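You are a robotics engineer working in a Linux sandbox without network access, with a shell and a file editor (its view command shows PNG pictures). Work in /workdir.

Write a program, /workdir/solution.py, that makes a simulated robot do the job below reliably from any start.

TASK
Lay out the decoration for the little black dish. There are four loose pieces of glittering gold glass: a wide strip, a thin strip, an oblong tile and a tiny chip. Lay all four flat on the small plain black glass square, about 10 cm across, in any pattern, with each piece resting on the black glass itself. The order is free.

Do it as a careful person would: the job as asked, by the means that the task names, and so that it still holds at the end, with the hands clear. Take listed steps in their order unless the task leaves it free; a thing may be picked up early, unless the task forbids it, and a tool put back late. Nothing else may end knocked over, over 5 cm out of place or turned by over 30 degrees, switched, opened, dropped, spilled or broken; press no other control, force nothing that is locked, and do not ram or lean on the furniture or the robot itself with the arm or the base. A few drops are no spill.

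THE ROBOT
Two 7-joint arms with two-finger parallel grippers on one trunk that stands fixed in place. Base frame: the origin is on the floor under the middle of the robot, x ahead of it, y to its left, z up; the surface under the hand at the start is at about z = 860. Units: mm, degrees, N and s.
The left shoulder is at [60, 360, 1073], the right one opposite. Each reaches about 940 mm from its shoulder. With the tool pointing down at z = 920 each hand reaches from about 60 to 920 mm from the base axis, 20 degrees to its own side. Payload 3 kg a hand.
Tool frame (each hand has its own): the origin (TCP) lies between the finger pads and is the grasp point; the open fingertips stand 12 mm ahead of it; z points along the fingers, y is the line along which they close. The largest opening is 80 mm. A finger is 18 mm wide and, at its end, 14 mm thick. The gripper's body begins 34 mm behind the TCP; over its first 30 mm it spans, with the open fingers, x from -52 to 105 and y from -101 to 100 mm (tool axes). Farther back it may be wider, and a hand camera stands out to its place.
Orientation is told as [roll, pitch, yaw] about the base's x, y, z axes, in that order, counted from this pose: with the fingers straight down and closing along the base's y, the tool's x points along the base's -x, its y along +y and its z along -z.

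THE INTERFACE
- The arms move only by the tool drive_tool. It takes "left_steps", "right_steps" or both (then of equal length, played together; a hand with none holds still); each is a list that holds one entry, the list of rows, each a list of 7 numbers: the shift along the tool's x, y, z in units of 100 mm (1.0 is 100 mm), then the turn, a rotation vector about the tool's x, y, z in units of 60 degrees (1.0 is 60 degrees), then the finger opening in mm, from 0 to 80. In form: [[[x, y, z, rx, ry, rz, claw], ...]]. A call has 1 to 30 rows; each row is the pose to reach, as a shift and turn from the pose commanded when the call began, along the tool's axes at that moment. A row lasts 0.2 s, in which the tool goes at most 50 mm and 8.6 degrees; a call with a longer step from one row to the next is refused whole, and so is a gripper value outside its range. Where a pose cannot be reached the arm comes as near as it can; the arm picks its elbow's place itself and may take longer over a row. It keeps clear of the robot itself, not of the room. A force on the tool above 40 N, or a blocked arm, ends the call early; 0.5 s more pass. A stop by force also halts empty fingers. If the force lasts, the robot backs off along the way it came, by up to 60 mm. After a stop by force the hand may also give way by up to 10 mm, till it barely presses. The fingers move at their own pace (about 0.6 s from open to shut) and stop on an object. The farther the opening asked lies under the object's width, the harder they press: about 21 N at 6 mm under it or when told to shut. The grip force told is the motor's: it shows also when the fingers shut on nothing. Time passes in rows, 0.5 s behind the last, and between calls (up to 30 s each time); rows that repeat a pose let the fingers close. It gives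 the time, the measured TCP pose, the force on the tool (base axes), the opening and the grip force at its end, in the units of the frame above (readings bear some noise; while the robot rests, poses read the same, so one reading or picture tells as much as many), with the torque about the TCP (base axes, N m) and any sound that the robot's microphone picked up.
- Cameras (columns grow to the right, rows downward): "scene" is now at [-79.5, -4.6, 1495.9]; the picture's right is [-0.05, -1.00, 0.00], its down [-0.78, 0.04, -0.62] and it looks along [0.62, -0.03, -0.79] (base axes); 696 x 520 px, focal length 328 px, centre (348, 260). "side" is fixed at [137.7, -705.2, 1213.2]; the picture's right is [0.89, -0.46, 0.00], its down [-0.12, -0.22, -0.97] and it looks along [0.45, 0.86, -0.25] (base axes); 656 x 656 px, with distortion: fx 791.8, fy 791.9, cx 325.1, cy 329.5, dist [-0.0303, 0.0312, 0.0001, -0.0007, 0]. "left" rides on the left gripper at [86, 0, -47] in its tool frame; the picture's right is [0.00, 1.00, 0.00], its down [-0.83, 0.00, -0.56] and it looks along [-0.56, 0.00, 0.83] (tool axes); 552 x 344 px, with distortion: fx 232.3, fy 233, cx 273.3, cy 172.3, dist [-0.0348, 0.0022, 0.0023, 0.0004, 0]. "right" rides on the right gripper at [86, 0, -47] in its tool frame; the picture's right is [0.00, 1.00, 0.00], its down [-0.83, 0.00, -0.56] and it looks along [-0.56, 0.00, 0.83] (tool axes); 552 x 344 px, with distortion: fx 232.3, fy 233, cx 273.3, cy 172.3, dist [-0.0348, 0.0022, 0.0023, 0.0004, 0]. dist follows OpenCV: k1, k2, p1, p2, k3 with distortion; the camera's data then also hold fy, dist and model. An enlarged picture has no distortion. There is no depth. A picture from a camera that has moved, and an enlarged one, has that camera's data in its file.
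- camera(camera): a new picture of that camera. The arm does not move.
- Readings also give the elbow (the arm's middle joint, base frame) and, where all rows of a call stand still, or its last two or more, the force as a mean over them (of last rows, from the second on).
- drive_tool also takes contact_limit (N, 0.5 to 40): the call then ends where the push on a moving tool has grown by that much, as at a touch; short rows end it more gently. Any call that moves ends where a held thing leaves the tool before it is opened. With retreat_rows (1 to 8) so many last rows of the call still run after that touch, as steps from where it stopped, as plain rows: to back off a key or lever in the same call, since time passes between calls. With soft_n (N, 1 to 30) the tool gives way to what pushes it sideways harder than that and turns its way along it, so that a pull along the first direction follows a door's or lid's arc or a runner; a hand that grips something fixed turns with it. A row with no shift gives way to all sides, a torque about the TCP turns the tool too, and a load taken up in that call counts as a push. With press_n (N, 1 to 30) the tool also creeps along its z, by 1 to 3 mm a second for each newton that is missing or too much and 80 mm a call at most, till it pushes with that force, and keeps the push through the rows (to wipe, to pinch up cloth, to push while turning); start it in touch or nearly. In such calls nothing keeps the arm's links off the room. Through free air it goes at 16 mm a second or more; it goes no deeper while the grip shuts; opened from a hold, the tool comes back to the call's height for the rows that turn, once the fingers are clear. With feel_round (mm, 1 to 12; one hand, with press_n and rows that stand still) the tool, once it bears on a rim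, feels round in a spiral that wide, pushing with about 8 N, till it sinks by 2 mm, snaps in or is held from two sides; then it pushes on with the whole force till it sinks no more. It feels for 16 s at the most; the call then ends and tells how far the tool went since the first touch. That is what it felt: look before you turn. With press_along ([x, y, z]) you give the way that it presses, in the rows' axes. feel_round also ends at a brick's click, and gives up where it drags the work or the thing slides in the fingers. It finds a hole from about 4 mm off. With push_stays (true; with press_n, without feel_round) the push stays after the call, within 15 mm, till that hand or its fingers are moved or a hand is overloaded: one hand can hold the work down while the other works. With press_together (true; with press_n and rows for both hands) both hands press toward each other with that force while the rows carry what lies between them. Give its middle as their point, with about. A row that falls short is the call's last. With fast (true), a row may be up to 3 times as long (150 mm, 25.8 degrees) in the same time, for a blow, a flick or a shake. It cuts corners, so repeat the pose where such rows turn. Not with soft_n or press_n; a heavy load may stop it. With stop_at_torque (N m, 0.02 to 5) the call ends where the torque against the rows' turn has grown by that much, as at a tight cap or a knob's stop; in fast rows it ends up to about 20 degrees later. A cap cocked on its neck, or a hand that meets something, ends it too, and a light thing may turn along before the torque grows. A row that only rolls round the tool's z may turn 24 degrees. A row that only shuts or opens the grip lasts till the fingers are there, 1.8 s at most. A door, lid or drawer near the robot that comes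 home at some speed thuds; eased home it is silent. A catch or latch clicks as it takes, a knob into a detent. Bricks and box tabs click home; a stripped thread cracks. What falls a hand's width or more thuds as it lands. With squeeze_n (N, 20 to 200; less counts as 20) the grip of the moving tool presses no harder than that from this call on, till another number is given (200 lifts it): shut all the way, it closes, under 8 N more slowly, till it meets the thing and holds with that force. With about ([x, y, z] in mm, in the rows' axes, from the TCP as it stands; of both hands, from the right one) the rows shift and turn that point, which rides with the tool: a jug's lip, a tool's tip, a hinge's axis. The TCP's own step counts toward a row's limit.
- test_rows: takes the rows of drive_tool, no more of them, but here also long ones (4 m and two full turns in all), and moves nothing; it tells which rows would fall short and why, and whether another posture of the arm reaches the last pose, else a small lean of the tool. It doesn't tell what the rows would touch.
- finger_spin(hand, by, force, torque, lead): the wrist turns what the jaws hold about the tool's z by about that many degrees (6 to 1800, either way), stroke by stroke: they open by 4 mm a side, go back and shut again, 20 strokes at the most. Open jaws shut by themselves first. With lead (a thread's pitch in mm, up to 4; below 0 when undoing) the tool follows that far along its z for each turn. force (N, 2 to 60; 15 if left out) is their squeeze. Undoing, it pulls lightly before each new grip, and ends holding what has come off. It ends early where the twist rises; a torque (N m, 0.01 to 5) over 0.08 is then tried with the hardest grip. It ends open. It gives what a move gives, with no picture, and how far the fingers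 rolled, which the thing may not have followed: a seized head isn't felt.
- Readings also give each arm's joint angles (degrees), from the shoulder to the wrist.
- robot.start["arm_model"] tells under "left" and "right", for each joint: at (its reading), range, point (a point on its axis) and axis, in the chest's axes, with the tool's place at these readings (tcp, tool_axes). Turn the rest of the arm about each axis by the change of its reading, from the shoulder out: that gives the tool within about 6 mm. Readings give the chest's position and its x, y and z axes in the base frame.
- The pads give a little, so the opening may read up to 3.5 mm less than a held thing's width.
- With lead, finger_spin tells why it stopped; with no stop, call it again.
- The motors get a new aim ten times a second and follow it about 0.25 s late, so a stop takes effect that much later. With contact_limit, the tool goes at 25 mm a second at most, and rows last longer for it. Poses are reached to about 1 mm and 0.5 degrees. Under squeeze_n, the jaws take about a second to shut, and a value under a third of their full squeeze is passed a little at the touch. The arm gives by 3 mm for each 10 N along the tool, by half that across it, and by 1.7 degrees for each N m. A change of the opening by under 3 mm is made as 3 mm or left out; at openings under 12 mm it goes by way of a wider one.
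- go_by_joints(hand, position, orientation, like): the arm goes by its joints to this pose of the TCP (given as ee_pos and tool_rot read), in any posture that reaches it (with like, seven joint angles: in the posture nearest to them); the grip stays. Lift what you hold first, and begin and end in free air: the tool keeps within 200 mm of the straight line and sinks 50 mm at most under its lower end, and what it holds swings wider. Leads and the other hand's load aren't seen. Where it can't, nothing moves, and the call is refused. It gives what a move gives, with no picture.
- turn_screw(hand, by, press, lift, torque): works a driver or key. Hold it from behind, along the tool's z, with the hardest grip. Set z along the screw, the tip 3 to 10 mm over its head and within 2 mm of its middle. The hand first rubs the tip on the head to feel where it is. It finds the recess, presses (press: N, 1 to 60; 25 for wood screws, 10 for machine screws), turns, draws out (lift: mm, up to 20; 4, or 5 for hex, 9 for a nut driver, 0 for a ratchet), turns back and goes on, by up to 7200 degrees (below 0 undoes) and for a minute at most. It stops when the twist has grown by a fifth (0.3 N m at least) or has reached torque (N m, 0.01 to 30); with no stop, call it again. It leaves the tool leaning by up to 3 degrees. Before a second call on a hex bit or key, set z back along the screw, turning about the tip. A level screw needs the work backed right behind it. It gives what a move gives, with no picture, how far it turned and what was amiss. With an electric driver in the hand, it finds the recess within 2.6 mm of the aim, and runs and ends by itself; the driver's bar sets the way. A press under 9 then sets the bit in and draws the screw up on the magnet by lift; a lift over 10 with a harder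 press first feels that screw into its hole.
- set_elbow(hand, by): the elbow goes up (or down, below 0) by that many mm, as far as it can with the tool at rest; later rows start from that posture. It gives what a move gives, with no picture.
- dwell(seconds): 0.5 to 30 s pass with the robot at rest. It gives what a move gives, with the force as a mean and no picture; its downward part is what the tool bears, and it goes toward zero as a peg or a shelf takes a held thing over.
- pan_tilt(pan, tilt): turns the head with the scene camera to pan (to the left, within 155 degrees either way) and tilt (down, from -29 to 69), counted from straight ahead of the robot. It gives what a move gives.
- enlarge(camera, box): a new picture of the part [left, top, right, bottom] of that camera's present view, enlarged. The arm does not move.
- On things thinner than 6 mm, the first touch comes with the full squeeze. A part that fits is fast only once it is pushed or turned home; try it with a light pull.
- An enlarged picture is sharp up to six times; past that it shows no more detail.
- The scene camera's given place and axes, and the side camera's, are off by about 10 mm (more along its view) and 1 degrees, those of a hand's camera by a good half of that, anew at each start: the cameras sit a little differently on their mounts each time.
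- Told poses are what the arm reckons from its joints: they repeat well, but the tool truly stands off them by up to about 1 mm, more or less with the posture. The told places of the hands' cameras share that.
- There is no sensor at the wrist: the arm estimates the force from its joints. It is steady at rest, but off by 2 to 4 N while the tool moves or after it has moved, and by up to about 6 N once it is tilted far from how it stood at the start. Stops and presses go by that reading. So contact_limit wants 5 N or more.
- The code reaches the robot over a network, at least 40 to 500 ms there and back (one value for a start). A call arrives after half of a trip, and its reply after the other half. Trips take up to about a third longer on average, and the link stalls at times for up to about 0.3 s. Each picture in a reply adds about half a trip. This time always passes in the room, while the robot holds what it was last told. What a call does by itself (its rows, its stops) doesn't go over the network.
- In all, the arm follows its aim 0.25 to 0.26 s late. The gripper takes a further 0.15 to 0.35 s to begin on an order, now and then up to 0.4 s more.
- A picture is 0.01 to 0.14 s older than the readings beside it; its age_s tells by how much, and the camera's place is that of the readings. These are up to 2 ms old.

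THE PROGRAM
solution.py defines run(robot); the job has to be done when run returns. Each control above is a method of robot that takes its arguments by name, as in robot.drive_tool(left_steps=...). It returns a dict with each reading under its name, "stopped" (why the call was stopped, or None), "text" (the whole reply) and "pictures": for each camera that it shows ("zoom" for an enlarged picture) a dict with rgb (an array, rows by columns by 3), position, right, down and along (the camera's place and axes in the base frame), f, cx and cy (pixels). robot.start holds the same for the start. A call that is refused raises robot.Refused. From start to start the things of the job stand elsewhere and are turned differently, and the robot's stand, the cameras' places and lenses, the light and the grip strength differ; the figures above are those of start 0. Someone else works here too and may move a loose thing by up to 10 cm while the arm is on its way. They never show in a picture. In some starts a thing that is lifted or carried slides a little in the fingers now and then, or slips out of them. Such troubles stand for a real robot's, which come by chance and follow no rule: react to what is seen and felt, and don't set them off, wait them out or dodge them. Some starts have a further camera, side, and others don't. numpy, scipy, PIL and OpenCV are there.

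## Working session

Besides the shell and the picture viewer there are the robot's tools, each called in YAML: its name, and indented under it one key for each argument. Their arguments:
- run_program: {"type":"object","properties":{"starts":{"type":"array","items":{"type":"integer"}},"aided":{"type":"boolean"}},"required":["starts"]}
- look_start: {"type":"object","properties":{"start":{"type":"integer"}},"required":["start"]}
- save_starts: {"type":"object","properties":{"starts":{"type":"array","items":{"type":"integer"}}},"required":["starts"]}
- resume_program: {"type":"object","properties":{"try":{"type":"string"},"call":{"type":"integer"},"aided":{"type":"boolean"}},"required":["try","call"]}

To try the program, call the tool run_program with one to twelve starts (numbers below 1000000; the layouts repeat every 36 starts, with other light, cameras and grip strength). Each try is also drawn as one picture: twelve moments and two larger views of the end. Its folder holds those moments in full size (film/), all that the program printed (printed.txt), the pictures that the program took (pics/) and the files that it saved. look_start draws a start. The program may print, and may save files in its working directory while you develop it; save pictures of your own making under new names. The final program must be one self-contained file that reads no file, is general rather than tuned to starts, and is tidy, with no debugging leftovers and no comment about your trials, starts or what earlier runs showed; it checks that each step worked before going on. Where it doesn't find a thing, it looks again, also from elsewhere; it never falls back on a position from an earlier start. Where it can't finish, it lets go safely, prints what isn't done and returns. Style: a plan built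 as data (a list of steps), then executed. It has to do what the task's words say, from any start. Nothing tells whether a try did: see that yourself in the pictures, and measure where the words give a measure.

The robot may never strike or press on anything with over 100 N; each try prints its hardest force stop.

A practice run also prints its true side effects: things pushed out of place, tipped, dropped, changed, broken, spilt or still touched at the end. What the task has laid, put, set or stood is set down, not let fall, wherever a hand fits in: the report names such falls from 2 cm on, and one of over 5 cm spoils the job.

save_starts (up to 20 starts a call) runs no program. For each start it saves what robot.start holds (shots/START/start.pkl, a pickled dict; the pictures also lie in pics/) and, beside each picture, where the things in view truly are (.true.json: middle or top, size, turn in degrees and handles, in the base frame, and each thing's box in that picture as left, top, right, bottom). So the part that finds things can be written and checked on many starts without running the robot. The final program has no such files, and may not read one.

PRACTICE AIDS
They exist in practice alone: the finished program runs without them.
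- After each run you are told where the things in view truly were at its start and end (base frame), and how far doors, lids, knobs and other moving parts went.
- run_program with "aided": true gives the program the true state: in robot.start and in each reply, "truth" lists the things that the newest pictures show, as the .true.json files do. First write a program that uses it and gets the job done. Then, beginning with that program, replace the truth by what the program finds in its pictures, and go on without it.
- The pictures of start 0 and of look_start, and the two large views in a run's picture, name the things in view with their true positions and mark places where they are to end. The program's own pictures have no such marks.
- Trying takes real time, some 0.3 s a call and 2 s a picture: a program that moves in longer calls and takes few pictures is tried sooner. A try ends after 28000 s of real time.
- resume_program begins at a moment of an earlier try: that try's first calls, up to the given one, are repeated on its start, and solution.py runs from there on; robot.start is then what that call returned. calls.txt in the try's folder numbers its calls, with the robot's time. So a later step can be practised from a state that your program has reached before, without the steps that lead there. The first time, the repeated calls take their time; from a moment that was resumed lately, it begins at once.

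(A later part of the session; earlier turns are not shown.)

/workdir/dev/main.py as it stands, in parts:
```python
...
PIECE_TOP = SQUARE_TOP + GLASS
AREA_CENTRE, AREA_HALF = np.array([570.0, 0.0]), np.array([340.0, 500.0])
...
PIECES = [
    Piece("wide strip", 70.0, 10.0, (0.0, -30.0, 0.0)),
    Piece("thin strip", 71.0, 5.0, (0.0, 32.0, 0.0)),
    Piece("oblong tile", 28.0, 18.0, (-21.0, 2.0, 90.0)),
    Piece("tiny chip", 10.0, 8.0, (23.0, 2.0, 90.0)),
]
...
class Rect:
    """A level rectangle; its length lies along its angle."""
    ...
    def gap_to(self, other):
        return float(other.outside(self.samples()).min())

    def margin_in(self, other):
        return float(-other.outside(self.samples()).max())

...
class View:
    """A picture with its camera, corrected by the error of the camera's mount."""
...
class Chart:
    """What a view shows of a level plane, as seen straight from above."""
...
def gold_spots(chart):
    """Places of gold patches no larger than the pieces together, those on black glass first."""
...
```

run_program:
  starts: [108,255,726,1989,3648,9015,27990,54021,108060,252135,540030,900069]
  aided: false

```text
start 108: the program ran to its end; ended at 215 s after 134 calls; force stops 0; side effects: none; picture: runs/013_start108/film.png
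truly, at the start (base frame, mm): wide dichroic glass strip middle [647.0, -143.0, 864.0], turned 57.0 degrees; black glass square middle [347.0, 111.0, 861.0], turned 51.0 degrees; thin dichroic glass strip middle [675.0, 15.0, 864.0], turned 45.0 degrees; dichroic glass tile middle [663.0, 37.0, 864.0], turned -123.0 degrees; small dichroic glass chip middle [663.0, 17.0, 864.0], turned 166.0 degrees; big black glass sheet middle [664.0, -107.0, 861.0], turned -90.0 degrees; big white glass sheet middle [776.0, -229.0, 864.0], turned -90.0 degrees; turquoise frit jar lid middle [850.0, -425.0, 965.0], turned -152.0 degrees; white glass square middle [585.0, -435.0, 861.0], turned -88.0 degrees; turquoise frit jar middle [850.0, -425.0, 915.0], turned -152.0 degrees; clear glass strip middle [650.0, 495.0, 869.0], turned -87.0 degrees; narrow glue brush middle [925.0, -99.0, 864.0], turned -92.0 degrees; gridded cutting board middle [670.0, 495.0, 864.0], turned -90.0 degrees; teaspoon middle [755.0, -490.0, 867.0], turned -87.0 degrees; vanilla frit jar lid middle [835.0, -530.0, 945.0], turned -85.0 degrees; long clear glass sheet middle [859.0, 107.0, 864.0], turned 53.0 degrees
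truly, at the end (base frame, mm): wide dichroic glass strip middle [422.0, 111.0, 864.0], turned 50.0 degrees; black glass square middle [400.0, 131.0, 861.0], turned 49.0 degrees; thin dichroic glass strip middle [376.0, 151.0, 864.0], turned 49.0 degrees; dichroic glass tile middle [385.0, 116.0, 864.0], turned 141.0 degrees; small dichroic glass chip middle [413.0, 150.0, 864.0], turned 138.0 degrees; clear glass square middle [585.0, -555.0, 861.0], turned -93.0 degrees; white glass square middle [585.0, -435.0, 861.0], turned -88.0 degrees; measuring jug middle [595.0, 815.0, 932.0], turned -90.0 degrees; clear glass strip middle [650.0, 495.0, 869.0], turned -87.0 degrees; fused white glass blank middle [572.0, -805.0, 863.0], turned -92.0 degrees; gridded cutting board middle [670.0, 495.0, 864.0], turned -90.0 degrees
truly, parts that move: running pliers handle turns from 0 (shut) to 13 (open) degrees: 13 at the start, 13 to 13 on the way, 13 at the end
setback (lay the wide strip): the views of the square do not agree
done: lay the wide strip
done: lay the thin strip
done: lay the oblong tile
done: lay the tiny chip
done: take the hands away
all four pieces lie flat on the black square

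start 255: the program ran to its end; ended at 199 s after 105 calls; force stops 0; side effects: none; picture: runs/013_start255/film.png
truly, at the start (base frame, mm): wide dichroic glass strip middle [735.0, -62.0, 864.0], turned 37.0 degrees; black glass square middle [445.0, -10.0, 861.0], turned -29.0 degrees; thin dichroic glass strip middle [675.0, 15.0, 864.0], turned 45.0 degrees; dichroic glass tile middle [663.0, 37.0, 864.0], turned -123.0 degrees; small dichroic glass chip middle [663.0, 17.0, 864.0], turned 166.0 degrees; big black glass sheet middle [664.0, -107.0, 861.0], turned -90.0 degrees; clear glass strip middle [650.0, 495.0, 869.0], turned -87.0 degrees; long clear glass sheet middle [859.0, 107.0, 864.0], turned 53.0 degrees; gridded cutting board middle [670.0, 495.0, 864.0], turned -90.0 degrees; big white glass sheet middle [776.0, -229.0, 864.0], turned -90.0 degrees; white glass square middle [585.0, -435.0, 861.0], turned -88.0 degrees; glass scoring wheel middle [864.0, 420.0, 868.0], turned -82.0 degrees; marker pen middle [915.0, 380.0, 869.0], turned -78.0 degrees; turquoise frit jar lid middle [850.0, -425.0, 965.0], turned -152.0 degrees
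truly, at the end (base frame, mm): wide dichroic glass strip middle [471.0, -25.0, 864.0], turned 61.0 degrees; black glass square middle [445.0, -10.0, 861.0], turned -29.0 degrees; thin dichroic glass strip middle [417.0, 5.0, 864.0], turned 60.0 degrees; dichroic glass tile middle [433.0, -28.0, 864.0], turned 151.0 degrees; small dichroic glass chip middle [455.0, 9.0, 864.0], turned 149.0 degrees; clear glass square middle [585.0, -555.0, 861.0], turned -93.0 degrees; white glass square middle [585.0, -435.0, 861.0], turned -88.0 degrees; measuring jug middle [595.0, 815.0, 932.0], turned -90.0 degrees; clear glass strip middle [650.0, 495.0, 869.0], turned -87.0 degrees; fused white glass blank middle [572.0, -805.0, 863.0], turned -92.0 degrees; gridded cutting board middle [670.0, 495.0, 864.0], turned -90.0 degrees
done: lay the wide strip
done: lay the thin strip
done: lay the oblong tile
done: lay the tiny chip
done: take the hands away
all four pieces lie flat on the black square

start 726: the program ran to its end; ended at 223 s after 113 calls; force stops 0; side effects: none; picture: runs/013_start726/film.png
truly, at the start (base frame, mm): wide dichroic glass strip middle [673.0, -59.0, 864.0], turned 133.0 degrees; black glass square middle [601.0, 151.0, 861.0], turned -90.0 degrees; thin dichroic glass strip middle [675.0, 15.0, 864.0], turned 45.0 degrees; dichroic glass tile middle [663.0, 37.0, 864.0], turned -123.0 degrees; small dichroic glass chip middle [663.0, 17.0, 864.0], turned 166.0 degrees; big black glass sheet middle [664.0, -107.0, 861.0], turned -90.0 degrees; big white glass sheet middle [776.0, -229.0, 864.0], turned -90.0 degrees; clear glass strip middle [650.0, 495.0, 869.0], turned -87.0 degrees; gridded cutting board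 middle [670.0, 495.0, 864.0], turned -90.0 degrees; turquoise frit jar lid middle [850.0, -425.0, 965.0], turned -152.0 degrees; white glass square middle [585.0, -435.0, 861.0], turned -88.0 degrees; narrow glue brush middle [925.0, -99.0, 864.0], turned -92.0 degrees; glass scoring wheel middle [864.0, 420.0, 868.0], turned -82.0 degrees; turquoise frit jar middle [850.0, -425.0, 915.0], turned -152.0 degrees; long clear glass sheet middle [859.0, 107.0, 864.0], turned 53.0 degrees; marker pen middle [915.0, 380.0, 869.0], turned -78.0 degrees
truly, at the end (base frame, mm): wide dichroic glass strip middle [674.0, 132.0, 864.0], turned -179.0 degrees; black glass square middle [673.0, 162.0, 861.0], turned -89.0 degrees; thin dichroic glass strip middle [672.0, 194.0, 864.0], turned 2.0 degrees; dichroic glass tile middle [652.0, 166.0, 864.0], turned 93.0 degrees; small dichroic glass chip middle [696.0, 165.0, 864.0], turned 90.0 degrees; clear glass square middle [585.0, -555.0, 861.0], turned -93.0 degrees; white glass square middle [585.0, -435.0, 861.0], turned -88.0 degrees; measuring jug middle [595.0, 815.0, 932.0], turned -90.0 degrees; clear glass strip middle [650.0, 495.0, 869.0], turned -87.0 degrees; fused white glass blank middle [572.0, -805.0, 863.0], turned -92.0 degrees; gridded cutting board middle [670.0, 495.0, 864.0], turned -90.0 degrees
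setback (lay the wide strip): the views of the square do not agree
done: lay the wide strip
done: lay the thin strip
done: lay the oblong tile
done: lay the tiny chip
done: take the hands away
all four pieces lie flat on the black square

start 1989: the program ran to its end; ended at 213 s after 122 calls; force stops 0; side effects: none; picture: runs/013_start1989/film.png
truly, at the start (base frame, mm): wide dichroic glass strip middle [676.0, -101.0, 864.0], turned -150.0 degrees; black glass square middle [465.0, -17.0, 861.0], turned 139.0 degrees; thin dichroic glass strip middle [775.0, 15.0, 864.0], turned 45.0 degrees; dichroic glass tile middle [763.0, 37.0, 864.0], turned -123.0 degrees; small dichroic glass chip middle [763.0, 17.0, 864.0], turned 166.0 degrees; white glass square middle [685.0, -435.0, 861.0], turned -88.0 degrees; big black glass sheet middle [764.0, -107.0, 861.0], turned -90.0 degrees; big white glass sheet middle [876.0, -229.0, 864.0], turned -90.0 degrees; clear glass square middle [685.0, -555.0, 861.0], turned -93.0 degrees; turquoise frit jar lid middle [950.0, -425.0, 965.0], turned -152.0 degrees; teaspoon middle [855.0, -490.0, 867.0], turned -87.0 degrees; turquoise frit jar middle [950.0, -425.0, 915.0], turned -152.0 degrees; clear glass strip middle [750.0, 495.0, 869.0], turned -87.0 degrees
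truly, at the end (base frame, mm): wide dichroic glass strip middle [488.0, -36.0, 864.0], turned -130.0 degrees; black glass square middle [465.0, -17.0, 861.0], turned 139.0 degrees; thin dichroic glass strip middle [442.0, 5.0, 864.0], turned -132.0 degrees; dichroic glass tile middle [452.0, -33.0, 864.0], turned 140.0 degrees; small dichroic glass chip middle [479.0, 2.0, 864.0], turned 137.0 degrees; clear glass square middle [685.0, -555.0, 861.0], turned -93.0 degrees
done: lay the wide strip
done: lay the thin strip
done: lay the oblong tile
done: lay the tiny chip
done: take the hands away
all four pieces lie flat on the black square

start 3648: the program ran to its end; ended at 165 s after 107 calls; force stops 0; side effects: none; picture: runs/013_start3648/film.png
truly, at the start (base frame, mm): wide dichroic glass strip middle [572.0, -61.0, 864.0], turned 120.0 degrees; black glass square middle [349.0, -57.0, 861.0], turned 29.0 degrees; thin dichroic glass strip middle [675.0, 15.0, 864.0], turned 45.0 degrees; dichroic glass tile middle [663.0, 37.0, 864.0], turned -123.0 degrees; small dichroic glass chip middle [663.0, 17.0, 864.0], turned 166.0 degrees; white glass square middle [585.0, -435.0, 861.0], turned -88.0 degrees; big black glass sheet middle [664.0, -107.0, 861.0], turned -90.0 degrees; big white glass sheet middle [776.0, -229.0, 864.0], turned -90.0 degrees; long clear glass sheet middle [859.0, 107.0, 864.0], turned 53.0 degrees; clear glass strip middle [650.0, 495.0, 869.0], turned -87.0 degrees; clear glass square middle [585.0, -555.0, 861.0], turned -93.0 degrees; gridded cutting board middle [670.0, 495.0, 864.0], turned -90.0 degrees; glass scoring wheel middle [864.0, 420.0, 868.0], turned -82.0 degrees; marker pen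 middle [915.0, 380.0, 869.0], turned -78.0 degrees; turquoise frit jar lid middle [850.0, -425.0, 965.0], turned -152.0 degrees; teaspoon middle [755.0, -490.0, 867.0], turned -87.0 degrees
truly, at the end (base frame, mm): wide dichroic glass strip middle [363.0, -83.0, 864.0], turned -151.0 degrees; black glass square middle [349.0, -57.0, 861.0], turned 29.0 degrees; thin dichroic glass strip middle [334.0, -30.0, 864.0], turned 29.0 degrees; dichroic glass tile middle [330.0, -66.0, 864.0], turned 120.0 degrees; small dichroic glass chip middle [369.0, -46.0, 864.0], turned 117.0 degrees; clear glass square middle [585.0, -555.0, 861.0], turned -93.0 degrees; white glass square middle [585.0, -435.0, 861.0], turned -88.0 degrees; measuring jug middle [595.0, 815.0, 932.0], turned -90.0 degrees; clear glass strip middle [650.0, 495.0, 869.0], turned -87.0 degrees; fused white glass blank middle [572.0, -805.0, 863.0], turned -92.0 degrees; gridded cutting board middle [670.0, 495.0, 864.0], turned -90.0 degrees
done: lay the wide strip
done: lay the thin strip
done: lay the oblong tile
done: lay the tiny chip
done: take the hands away
all four pieces lie flat on the black square

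start 9015: the program ran to its end; ended at 194 s after 101 calls; force stops 0; side effects: none; picture: runs/013_start9015/film.png
truly, at the start (base frame, mm): wide dichroic glass strip middle [681.0, 54.0, 864.0], turned -81.0 degrees; black glass square middle [417.0, -37.0, 861.0], turned -27.0 degrees; thin dichroic glass strip middle [675.0, 115.0, 864.0], turned 45.0 degrees; dichroic glass tile middle [663.0, 137.0, 864.0], turned -123.0 degrees; small dichroic glass chip middle [663.0, 117.0, 864.0], turned 166.0 degrees; white glass square middle [585.0, -335.0, 861.0], turned -88.0 degrees; big black glass sheet middle [664.0, -7.0, 861.0], turned -90.0 degrees; big white glass sheet middle [776.0, -129.0, 864.0], turned -90.0 degrees; clear glass square middle [585.0, -455.0, 861.0], turned -93.0 degrees; long clear glass sheet middle [859.0, 207.0, 864.0], turned 53.0 degrees; turquoise frit jar lid middle [850.0, -325.0, 965.0], turned -152.0 degrees; clear glass strip middle [650.0, 595.0, 869.0], turned -87.0 degrees; gridded cutting board middle [670.0, 595.0, 864.0], turned -90.0 degrees; teaspoon middle [755.0, -390.0, 867.0], turned -87.0 degrees; turquoise frit jar middle [850.0, -325.0, 915.0], turned -152.0 degrees
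truly, at the end (base frame, mm): wide dichroic glass strip middle [444.0, -50.0, 864.0], turned -117.0 degrees; black glass square middle [417.0, -37.0, 861.0], turned -27.0 degrees; thin dichroic glass strip middle [389.0, -23.0, 864.0], turned -116.0 degrees; dichroic glass tile middle [406.0, -55.0, 864.0], turned 155.0 degrees; small dichroic glass chip middle [425.0, -17.0, 864.0], turned 152.0 degrees; fused white glass blank middle [572.0, -705.0, 863.0], turned -92.0 degrees; clear glass square middle [585.0, -455.0, 861.0], turned -93.0 degrees; clear glass strip middle [650.0, 595.0, 869.0], turned -87.0 degrees; gridded cutting board middle [670.0, 595.0, 864.0], turned -90.0 degrees; white glass square middle [585.0, -335.0, 861.0], turned -88.0 degrees; kiln power switch middle [673.0, -785.0, 926.0], turned to -13.0 degrees (shut -13.0, open 13.0); kiln-washed dish mould middle [575.0, -850.0, 871.0], turned -90.0 degrees
truly, parts that move: kiln power switch turns from -13 (shut) to 13 (open) degrees: -13 at the start, -13 to -13 on the way, -13 at the end
done: lay the wide strip
done: lay the thin strip
done: lay the oblong tile
done: lay the tiny chip
done: take the hands away
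all four pieces lie flat on the black square

start 27990: the program ran to its end; ended at 160 s after 103 calls; force stops 0; side effects: none; picture: runs/013_start27990/film.png
truly, at the start (base frame, mm): wide dichroic glass strip middle [749.0, -168.0, 864.0], turned 178.0 degrees; black glass square middle [432.0, 88.0, 861.0], turned -126.0 degrees; thin dichroic glass strip middle [675.0, -85.0, 864.0], turned 45.0 degrees; dichroic glass tile middle [663.0, -63.0, 864.0], turned -123.0 degrees; small dichroic glass chip middle [663.0, -83.0, 864.0], turned 166.0 degrees; clear glass strip middle [650.0, 395.0, 869.0], turned -87.0 degrees; gridded cutting board middle [670.0, 395.0, 864.0], turned -90.0 degrees; big black glass sheet middle [664.0, -207.0, 861.0], turned -90.0 degrees; big white glass sheet middle [776.0, -329.0, 864.0], turned -90.0 degrees; glass scoring wheel middle [864.0, 320.0, 868.0], turned -82.0 degrees; white glass square middle [585.0, -535.0, 861.0], turned -88.0 degrees; marker pen middle [915.0, 280.0, 869.0], turned -78.0 degrees; turquoise frit jar lid middle [850.0, -525.0, 965.0], turned -152.0 degrees; turquoise frit jar middle [850.0, -525.0, 915.0], turned -152.0 degrees; long clear glass sheet middle [859.0, 7.0, 864.0], turned 53.0 degrees; teaspoon middle [755.0, -590.0, 867.0], turned -87.0 degrees
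truly, at the end (base frame, mm): wide dichroic glass strip middle [456.0, 70.0, 864.0], turned -125.0 degrees; black glass square middle [432.0, 88.0, 861.0], turned -126.0 degrees; thin dichroic glass strip middle [407.0, 107.0, 864.0], turned 55.0 degrees; dichroic glass tile middle [418.0, 71.0, 864.0], turned 146.0 degrees; small dichroic glass chip middle [444.0, 107.0, 864.0], turned 143.0 degrees; measuring jug middle [595.0, 715.0, 932.0], turned -90.0 degrees; white glass square middle [585.0, -535.0, 861.0], turned -88.0 degrees; clear glass square middle [585.0, -655.0, 861.0], turned -93.0 degrees; glass grinder plug middle [570.0, 894.0, 938.0], turned 0.0 degrees; clear glass strip middle [650.0, 395.0, 869.0], turned -87.0 degrees
done: lay the wide strip
done: lay the thin strip
done: lay the oblong tile
done: lay the tiny chip
done: take the hands away
all four pieces lie flat on the black square

start 54021: the program ran to its end; ended at 180 s after 105 calls; force stops 0; side effects: none; picture: runs/013_start54021/film.png
truly, at the start (base frame, mm): wide dichroic glass strip middle [582.0, -256.0, 864.0], turned 99.0 degrees; black glass square middle [361.0, 168.0, 861.0], turned -13.0 degrees; thin dichroic glass strip middle [675.0, -85.0, 864.0], turned 45.0 degrees; dichroic glass tile middle [663.0, -63.0, 864.0], turned -123.0 degrees; small dichroic glass chip middle [663.0, -83.0, 864.0], turned 166.0 degrees; big black glass sheet middle [664.0, -207.0, 861.0], turned -90.0 degrees; big white glass sheet middle [776.0, -329.0, 864.0], turned -90.0 degrees; white glass square middle [585.0, -535.0, 861.0], turned -88.0 degrees; clear glass strip middle [650.0, 395.0, 869.0], turned -87.0 degrees; gridded cutting board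 middle [670.0, 395.0, 864.0], turned -90.0 degrees; glass scoring wheel middle [864.0, 320.0, 868.0], turned -82.0 degrees; long clear glass sheet middle [859.0, 7.0, 864.0], turned 53.0 degrees; turquoise frit jar lid middle [850.0, -525.0, 965.0], turned -152.0 degrees; marker pen middle [915.0, 280.0, 869.0], turned -78.0 degrees; turquoise frit jar middle [850.0, -525.0, 915.0], turned -152.0 degrees; narrow glue brush middle [925.0, -199.0, 864.0], turned -92.0 degrees
truly, at the end (base frame, mm): wide dichroic glass strip middle [391.0, 161.0, 864.0], turned 77.0 degrees; black glass square middle [361.0, 168.0, 861.0], turned -13.0 degrees; thin dichroic glass strip middle [331.0, 175.0, 864.0], turned 77.0 degrees; dichroic glass tile middle [355.0, 147.0, 864.0], turned 169.0 degrees; small dichroic glass chip middle [364.0, 190.0, 864.0], turned 165.0 degrees; measuring jug middle [595.0, 715.0, 932.0], turned -90.0 degrees; white glass square middle [585.0, -535.0, 861.0], turned -88.0 degrees; clear glass square middle [585.0, -655.0, 861.0], turned -93.0 degrees; glass grinder plug middle [570.0, 894.0, 938.0], turned 0.0 degrees; clear glass strip middle [650.0, 395.0, 869.0], turned -87.0 degrees
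done: lay the wide strip
done: lay the thin strip
done: lay the oblong tile
done: lay the tiny chip
done: take the hands away
all four pieces lie flat on the black square

start 108060: the program ran to its end; ended at 175 s after 107 calls; force stops 0; side effects: none; picture: runs/013_start108060/film.png
truly, at the start (base frame, mm): wide dichroic glass strip middle [655.0, -202.0, 864.0], turned -103.0 degrees; black glass square middle [530.0, 158.0, 861.0], turned -124.0 degrees; thin dichroic glass strip middle [675.0, -35.0, 864.0], turned 45.0 degrees; dichroic glass tile middle [663.0, -13.0, 864.0], turned -123.0 degrees; small dichroic glass chip middle [663.0, -33.0, 864.0], turned 166.0 degrees; big black glass sheet middle [664.0, -157.0, 861.0], turned -90.0 degrees; white glass square middle [585.0, -485.0, 861.0], turned -88.0 degrees; big white glass sheet middle [776.0, -279.0, 864.0], turned -90.0 degrees; clear glass strip middle [650.0, 445.0, 869.0], turned -87.0 degrees; gridded cutting board middle [670.0, 445.0, 864.0], turned -90.0 degrees; clear glass square middle [585.0, -605.0, 861.0], turned -93.0 degrees; long clear glass sheet middle [859.0, 57.0, 864.0], turned 53.0 degrees; turquoise frit jar lid middle [850.0, -475.0, 965.0], turned -152.0 degrees; teaspoon middle [755.0, -540.0, 867.0], turned -87.0 degrees; turquoise frit jar middle [850.0, -475.0, 915.0], turned -152.0 degrees
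truly, at the end (base frame, mm): wide dichroic glass strip middle [555.0, 143.0, 864.0], turned -124.0 degrees; black glass square middle [530.0, 158.0, 861.0], turned -124.0 degrees; thin dichroic glass strip middle [503.0, 175.0, 864.0], turned 56.0 degrees; dichroic glass tile middle [519.0, 141.0, 864.0], turned 147.0 degrees; small dichroic glass chip middle [539.0, 181.0, 864.0], turned 144.0 degrees; clear glass square middle [585.0, -605.0, 861.0], turned -93.0 degrees; white glass square middle [585.0, -485.0, 861.0], turned -88.0 degrees; measuring jug middle [595.0, 765.0, 932.0], turned -90.0 degrees; clear glass strip middle [650.0, 445.0, 869.0], turned -87.0 degrees; gridded cutting board middle [670.0, 445.0, 864.0], turned -90.0 degrees; fused white glass blank middle [572.0, -855.0, 863.0], turned -92.0 degrees
done: lay the wide strip
done: lay the thin strip
done: lay the oblong tile
done: lay the tiny chip
done: take the hands away
all four pieces lie flat on the black square

start 252135: the program ran to its end; ended at 169 s after 108 calls; force stops 0; side effects: none; picture: runs/013_start252135/film.png
truly, at the start (base frame, mm): wide dichroic glass strip middle [516.0, -41.0, 864.0], turned 103.0 degrees; black glass square middle [366.0, 23.0, 861.0], turned -129.0 degrees; thin dichroic glass strip middle [625.0, 15.0, 864.0], turned 45.0 degrees; dichroic glass tile middle [613.0, 37.0, 864.0], turned -123.0 degrees; small dichroic glass chip middle [613.0, 17.0, 864.0], turned 166.0 degrees; big black glass sheet middle [614.0, -107.0, 861.0], turned -90.0 degrees; big white glass sheet middle [726.0, -229.0, 864.0], turned -90.0 degrees; clear glass strip middle [600.0, 495.0, 869.0], turned -87.0 degrees; gridded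 cutting board middle [620.0, 495.0, 864.0], turned -90.0 degrees; white glass square middle [535.0, -435.0, 861.0], turned -88.0 degrees; turquoise frit jar lid middle [800.0, -425.0, 965.0], turned -152.0 degrees; glass scoring wheel middle [814.0, 420.0, 868.0], turned -82.0 degrees; turquoise frit jar middle [800.0, -425.0, 915.0], turned -152.0 degrees; marker pen middle [865.0, 380.0, 869.0], turned -78.0 degrees; long clear glass sheet middle [809.0, 107.0, 864.0], turned 53.0 degrees; narrow glue brush middle [875.0, -99.0, 864.0], turned -92.0 degrees
truly, at the end (base frame, mm): wide dichroic glass strip middle [391.0, 5.0, 864.0], turned 52.0 degrees; black glass square middle [366.0, 23.0, 861.0], turned -129.0 degrees; thin dichroic glass strip middle [343.0, 43.0, 864.0], turned -128.0 degrees; dichroic glass tile middle [351.0, 7.0, 864.0], turned 142.0 degrees; small dichroic glass chip middle [380.0, 41.0, 864.0], turned 140.0 degrees; clear glass square middle [535.0, -555.0, 861.0], turned -93.0 degrees; white glass square middle [535.0, -435.0, 861.0], turned -88.0 degrees; clear glass strip middle [600.0, 495.0, 869.0], turned -87.0 degrees; measuring jug middle [545.0, 815.0, 932.0], turned -90.0 degrees; fused white glass blank middle [522.0, -805.0, 863.0], turned -92.0 degrees; gridded cutting board middle [620.0, 495.0, 864.0], turned -90.0 degrees; frit cup middle [715.0, -635.0, 888.0], turned -90.0 degrees; teaspoon middle [705.0, -490.0, 867.0], turned -87.0 degrees
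done: lay the wide strip
done: lay the thin strip
done: lay the oblong tile
done: lay the tiny chip
done: take the hands away
all four pieces lie flat on the black square

start 540030: the program ran to its end; ended at 245 s after 133 calls; force stops 0; side effects: none; picture: runs/013_start540030/film.png
truly, at the start (base frame, mm): wide dichroic glass strip middle [764.0, -77.0, 864.0], turned 98.0 degrees; black glass square middle [503.0, 173.0, 861.0], turned -143.0 degrees; thin dichroic glass strip middle [725.0, -35.0, 864.0], turned 45.0 degrees; dichroic glass tile middle [713.0, -13.0, 864.0], turned -123.0 degrees; small dichroic glass chip middle [713.0, -33.0, 864.0], turned 166.0 degrees; big black glass sheet middle [714.0, -157.0, 861.0], turned -90.0 degrees; big white glass sheet middle [826.0, -279.0, 864.0], turned -90.0 degrees; white glass square middle [635.0, -485.0, 861.0], turned -88.0 degrees; turquoise frit jar lid middle [900.0, -475.0, 965.0], turned -152.0 degrees; clear glass strip middle [700.0, 445.0, 869.0], turned -87.0 degrees; gridded cutting board middle [720.0, 445.0, 864.0], turned -90.0 degrees; turquoise frit jar middle [900.0, -475.0, 915.0], turned -152.0 degrees; clear glass square middle [635.0, -605.0, 861.0], turned -93.0 degrees
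truly, at the end (base frame, mm): wide dichroic glass strip middle [523.0, 148.0, 864.0], turned 37.0 degrees; black glass square middle [503.0, 173.0, 861.0], turned -143.0 degrees; thin dichroic glass strip middle [484.0, 198.0, 864.0], turned 37.0 degrees; dichroic glass tile middle [486.0, 161.0, 864.0], turned -51.0 degrees; small dichroic glass chip middle [520.0, 188.0, 864.0], turned -55.0 degrees; clear glass square middle [635.0, -605.0, 861.0], turned -93.0 degrees; white glass square middle [635.0, -485.0, 861.0], turned -88.0 degrees; measuring jug middle [645.0, 765.0, 932.0], turned -90.0 degrees
setback (lay the wide strip): the left hand did not get to [ 258. -338. 1000.]: out of reach
done: lay the wide strip
done: lay the thin strip
done: lay the oblong tile
done: lay the tiny chip
done: take the hands away
all four pieces lie flat on the black square

start 900069: the program ran to its end; ended at 193 s after 115 calls; force stops 0; side effects: none; picture: runs/013_start900069/film.png
truly, at the start (base frame, mm): wide dichroic glass strip middle [715.0, -180.0, 864.0], turned 3.0 degrees; black glass square middle [319.0, -20.0, 861.0], turned -169.0 degrees; thin dichroic glass strip middle [625.0, -85.0, 864.0], turned 45.0 degrees; dichroic glass tile middle [613.0, -63.0, 864.0], turned -123.0 degrees; small dichroic glass chip middle [613.0, -83.0, 864.0], turned 166.0 degrees; big black glass sheet middle [614.0, -207.0, 861.0], turned -90.0 degrees; big white glass sheet middle [726.0, -329.0, 864.0], turned -90.0 degrees; white glass square middle [535.0, -535.0, 861.0], turned -88.0 degrees; turquoise frit jar lid middle [800.0, -525.0, 965.0], turned -152.0 degrees; turquoise frit jar middle [800.0, -525.0, 915.0], turned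 -152.0 degrees; long clear glass sheet middle [809.0, 7.0, 864.0], turned 53.0 degrees; clear glass strip middle [600.0, 395.0, 869.0], turned -87.0 degrees; gridded cutting board middle [620.0, 395.0, 864.0], turned -90.0 degrees; clear glass square middle [535.0, -655.0, 861.0], turned -93.0 degrees; teaspoon middle [705.0, -590.0, 867.0], turned -87.0 degrees; narrow glue brush middle [875.0, -199.0, 864.0], turned -92.0 degrees
truly, at the end (base frame, mm): wide dichroic glass strip middle [325.0, -48.0, 864.0], turned 10.0 degrees; black glass square middle [319.0, -20.0, 861.0], turned -169.0 degrees; thin dichroic glass strip middle [313.0, 12.0, 864.0], turned 12.0 degrees; dichroic glass tile middle [298.0, -22.0, 864.0], turned -79.0 degrees; small dichroic glass chip middle [341.0, -14.0, 864.0], turned 99.0 degrees; measuring jug middle [545.0, 715.0, 932.0], turned -90.0 degrees; white glass square middle [535.0, -535.0, 861.0], turned -88.0 degrees; clear glass square middle [535.0, -655.0, 861.0], turned -93.0 degrees; glass grinder plug middle [520.0, 894.0, 938.0], turned 0.0 degrees; clear glass strip middle [600.0, 395.0, 869.0], turned -87.0 degrees; gridded cutting board middle [620.0, 395.0, 864.0], turned -90.0 degrees; grinder switch middle [685.0, 710.0, 899.0], turned to -13.0 degrees (shut -13.0, open 13.0); teaspoon middle [705.0, -590.0, 867.0], turned -87.0 degrees
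truly, parts that move: grinder switch turns from -13 (shut) to 13 (open) degrees: -13 at the start, -13 to -13 on the way, -13 at the end
done: lay the wide strip
done: lay the thin strip
done: lay the oblong tile
done: lay the tiny chip
done: take the hands away
all four pieces lie flat on the black square
```

```bash
cd /workdir && cmp solution.py dev/main.py && ls runs/013_start540030 && cat > dev/ends.py <<'EOF'
import sys; sys.path.insert(0,'dev')
from main import *
# square, wide, thin, tile, chip as reported at the end: x, y, turn
E={108:[(400,131,49),(422,111,50),(376,151,49),(385,116,141),(413,150,138)],
255:[(445,-10,-29),(471,-25,61),(417,5,60),(433,-28,151),(455,9,149)],
726:[(673,162,-89),(674,132,-179),(672,194,2),(652,166,93),(696,165,90)],
1989:[(465,-17,139),(488,-36,-130),(442,5,-132),(452,-33,140),(479,2,137)],
3648:[(349,-57,29),(363,-83,-151),(334,-30,29),(330,-66,120),(369,-46,117)],
9015:[(417,-37,-27),(444,-50,-117),(389,-23,-116),(406,-55,155),(425,-17,152)],
27990:[(432,88,-126),(456,70,-125),(407,107,55),(418,71,146),(444,107,143)],
54021:[(361,168,-13),(391,161,77),(331,175,77),(355,147,169),(364,190,165)],
108060:[(530,158,-124),(555,143,-124),(503,175,56),(519,141,147),(539,181,144)],
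252135:[(366,23,-129),(391,5,52),(343,43,-128),(351,7,142),(380,41,140)],
540030:[(503,173,-143),(523,148,37),(484,198,37),(486,161,-51),(520,188,-55)],
900069:[(319,-20,-169),(325,-48,10),(313,12,12),(298,-22,-79),(341,-14,99)]}
for k,e in E.items():
    S=Rect(np.array(e[0][:2],float),e[0][2],100,100); R=[Rect(np.array(v[:2],float),v[2],p.length,p.width) for v,p in zip(e[1:],PIECES)]
    print(k,'least margin %.1f'%min(r.margin_in(S) for r in R),'least gap %.1f'%min(a.gap_to(b) for a in R for b in R if a is not b))
EOF
python3 dev/ends.py; head -40 runs/013_start540030/calls.txt | cut -c1-170; ls runs/013_start540030/pics | grep png | head -20
```

```text
calls.txt
film
film.png
pics
printed.txt
solution.py
108 least margin 13.8 least gap 12.4
255 least margin 14.0 least gap 12.8
726 least margin 14.0 least gap 10.6
1989 least margin 12.9 least gap 10.5
3648 least margin 14.5 least gap 11.7
9015 least margin 14.2 least gap 12.3
27990 least margin 13.8 least gap 12.5
54021 least margin 14.2 least gap 12.6
108060 least margin 13.5 least gap 9.6
252135 least margin 13.2 least gap 12.0
540030 least margin 13.0 least gap 13.3
900069 least margin 14.2 least gap 11.1
1 2.9 s drive_tool
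2 6.0 s drive_tool
3 7.3 s pan_tilt
4 7.6 s camera
5 9.1 s pan_tilt
6 9.4 s camera
7 14.8 s drive_tool
8 15.0 s enlarge
9 20.3 s drive_tool
10 25.4 s drive_tool
11 25.6 s enlarge
12 29.0 s drive_tool
13 29.3 s enlarge
14 32.5 s drive_tool
15 32.7 s enlarge
16 34.3 s drive_tool
17 37.5 s drive_tool
18 37.7 s enlarge
19 39.6 s drive_tool
20 44.3 s drive_tool
21 44.6 s enlarge
22 46.7 s drive_tool
23 50.1 s drive_tool
24 50.3 s enlarge
25 53.7 s drive_tool
26 54.0 s enlarge
27 57.4 s drive_tool
28 57.7 s enlarge
29 59.3 s drive_tool
30 62.4 s drive_tool
31 62.7 s enlarge
32 64.5 s drive_tool
33 68.7 s drive_tool
34 68.9 s enlarge
35 70.8 s drive_tool
36 71.1 s enlarge
37 72.6 s drive_tool
38 72.8 s enlarge
39 75.5 s drive_tool
40 80.7 s drive_tool
000_left.png
000_right.png
000_scene.png
000_side.png
005_scene.png
007_scene.png
010_zoom.png
015_zoom.png
017_zoom.png
020_zoom.png
023_zoom.png
028_zoom.png
032_zoom.png
034_zoom.png
037_zoom.png
041_zoom.png
045_zoom.png
047_zoom.png
049_zoom.png
055_zoom.png
```

View /workdir/runs/013_start540030/film.png

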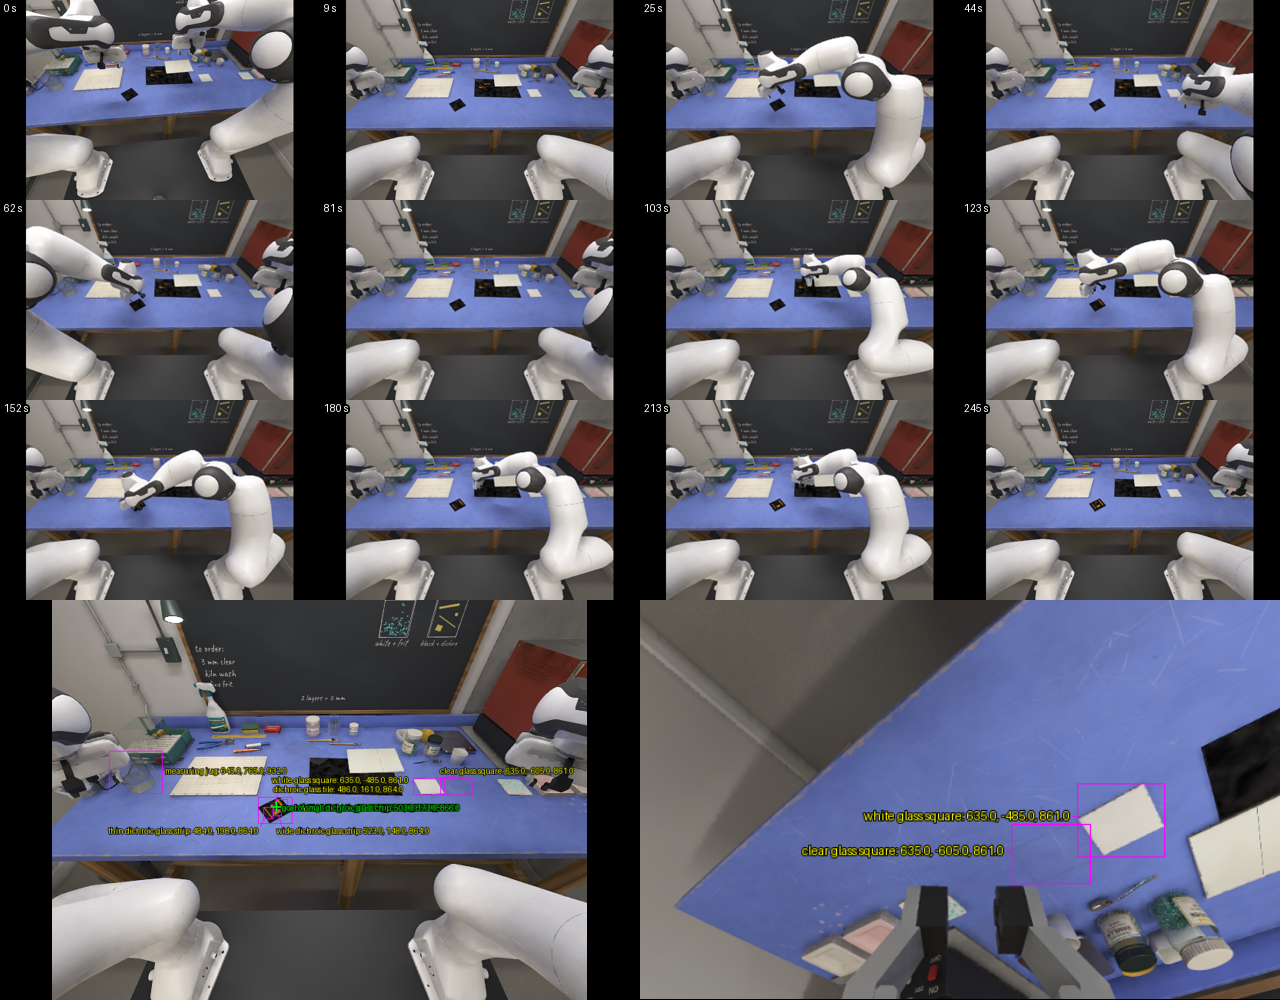

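```bash
cd /workdir && cat > dev/replay_spots.py <<'EOF'
import sys,json,glob; sys.path.insert(0,'dev')
from main import *
def load(p):
    d=json.load(open(p[:-4]+'.json')); d=d.get('camera',d) if isinstance(d.get('camera'),dict) else d
    d={k:(np.array(v,float) if isinstance(v,list) else v) for k,v in d.items()}
    d['rgb']=cv2.imread(p)[:,:,::-1].copy(); return d
if __name__=='__main__':
    for run in sorted(glob.glob('runs/013_*')):
        p=sorted(glob.glob(run+'/pics/*_scene.png'))[2]
        c=Chart(View(load(p)),AREA_CENTRE,AREA_HALF,PIECE_TOP,1.5)
        print(run[9:],[tuple(int(v) for v in s) for s in gold_spots(c)][:9])
EOF
python3 dev/replay_spots.py; python3 - <<'EOF'
import cv2,numpy as np
ims=[]
for n in ('007_scene','010_zoom','023_zoom','028_zoom','041_zoom','045_zoom'):
    im=cv2.resize(cv2.imread(f'/workdir/runs/013_start540030/pics/{n}.png'),(552,380)); cv2.putText(im,n,(3,14),0,.5,(0,0,255),1); ims.append(im)
cv2.imwrite('/workdir/view/s540030.png',np.vstack([np.hstack(ims[:3]),np.hstack(ims[3:])]))
EOF
```

```text
start108 [(654, 32), (628, -132), (851, 450)]
start108060 [(669, -46), (653, -224), (230, -134), (862, 366)]
start1989 [(292, -87), (776, 32), (681, -97)]
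start252135 [(504, -43), (605, 19), (800, 421)]
start255 [(763, -78), (698, 9), (236, -78), (254, 311), (252, 228), (904, 437)]
start27990 [(645, -74), (720, -167), (825, 335)]
start3648 [(580, -57), (683, 31), (892, 456)]
start540030 [(261, -289), (261, -238), (260, -192), (753, -70), (710, -18), (259, -18), (259, 4), (250, -106), (894, 399)]
start54021 [(600, -249), (685, -69), (238, -148), (874, 339)]
start726 [(684, -52), (680, 31), (236, -76), (865, 447)]
start900069 [(618, -86), (707, -192), (816, 337)]
start9015 [(709, 47), (695, 123)]
```

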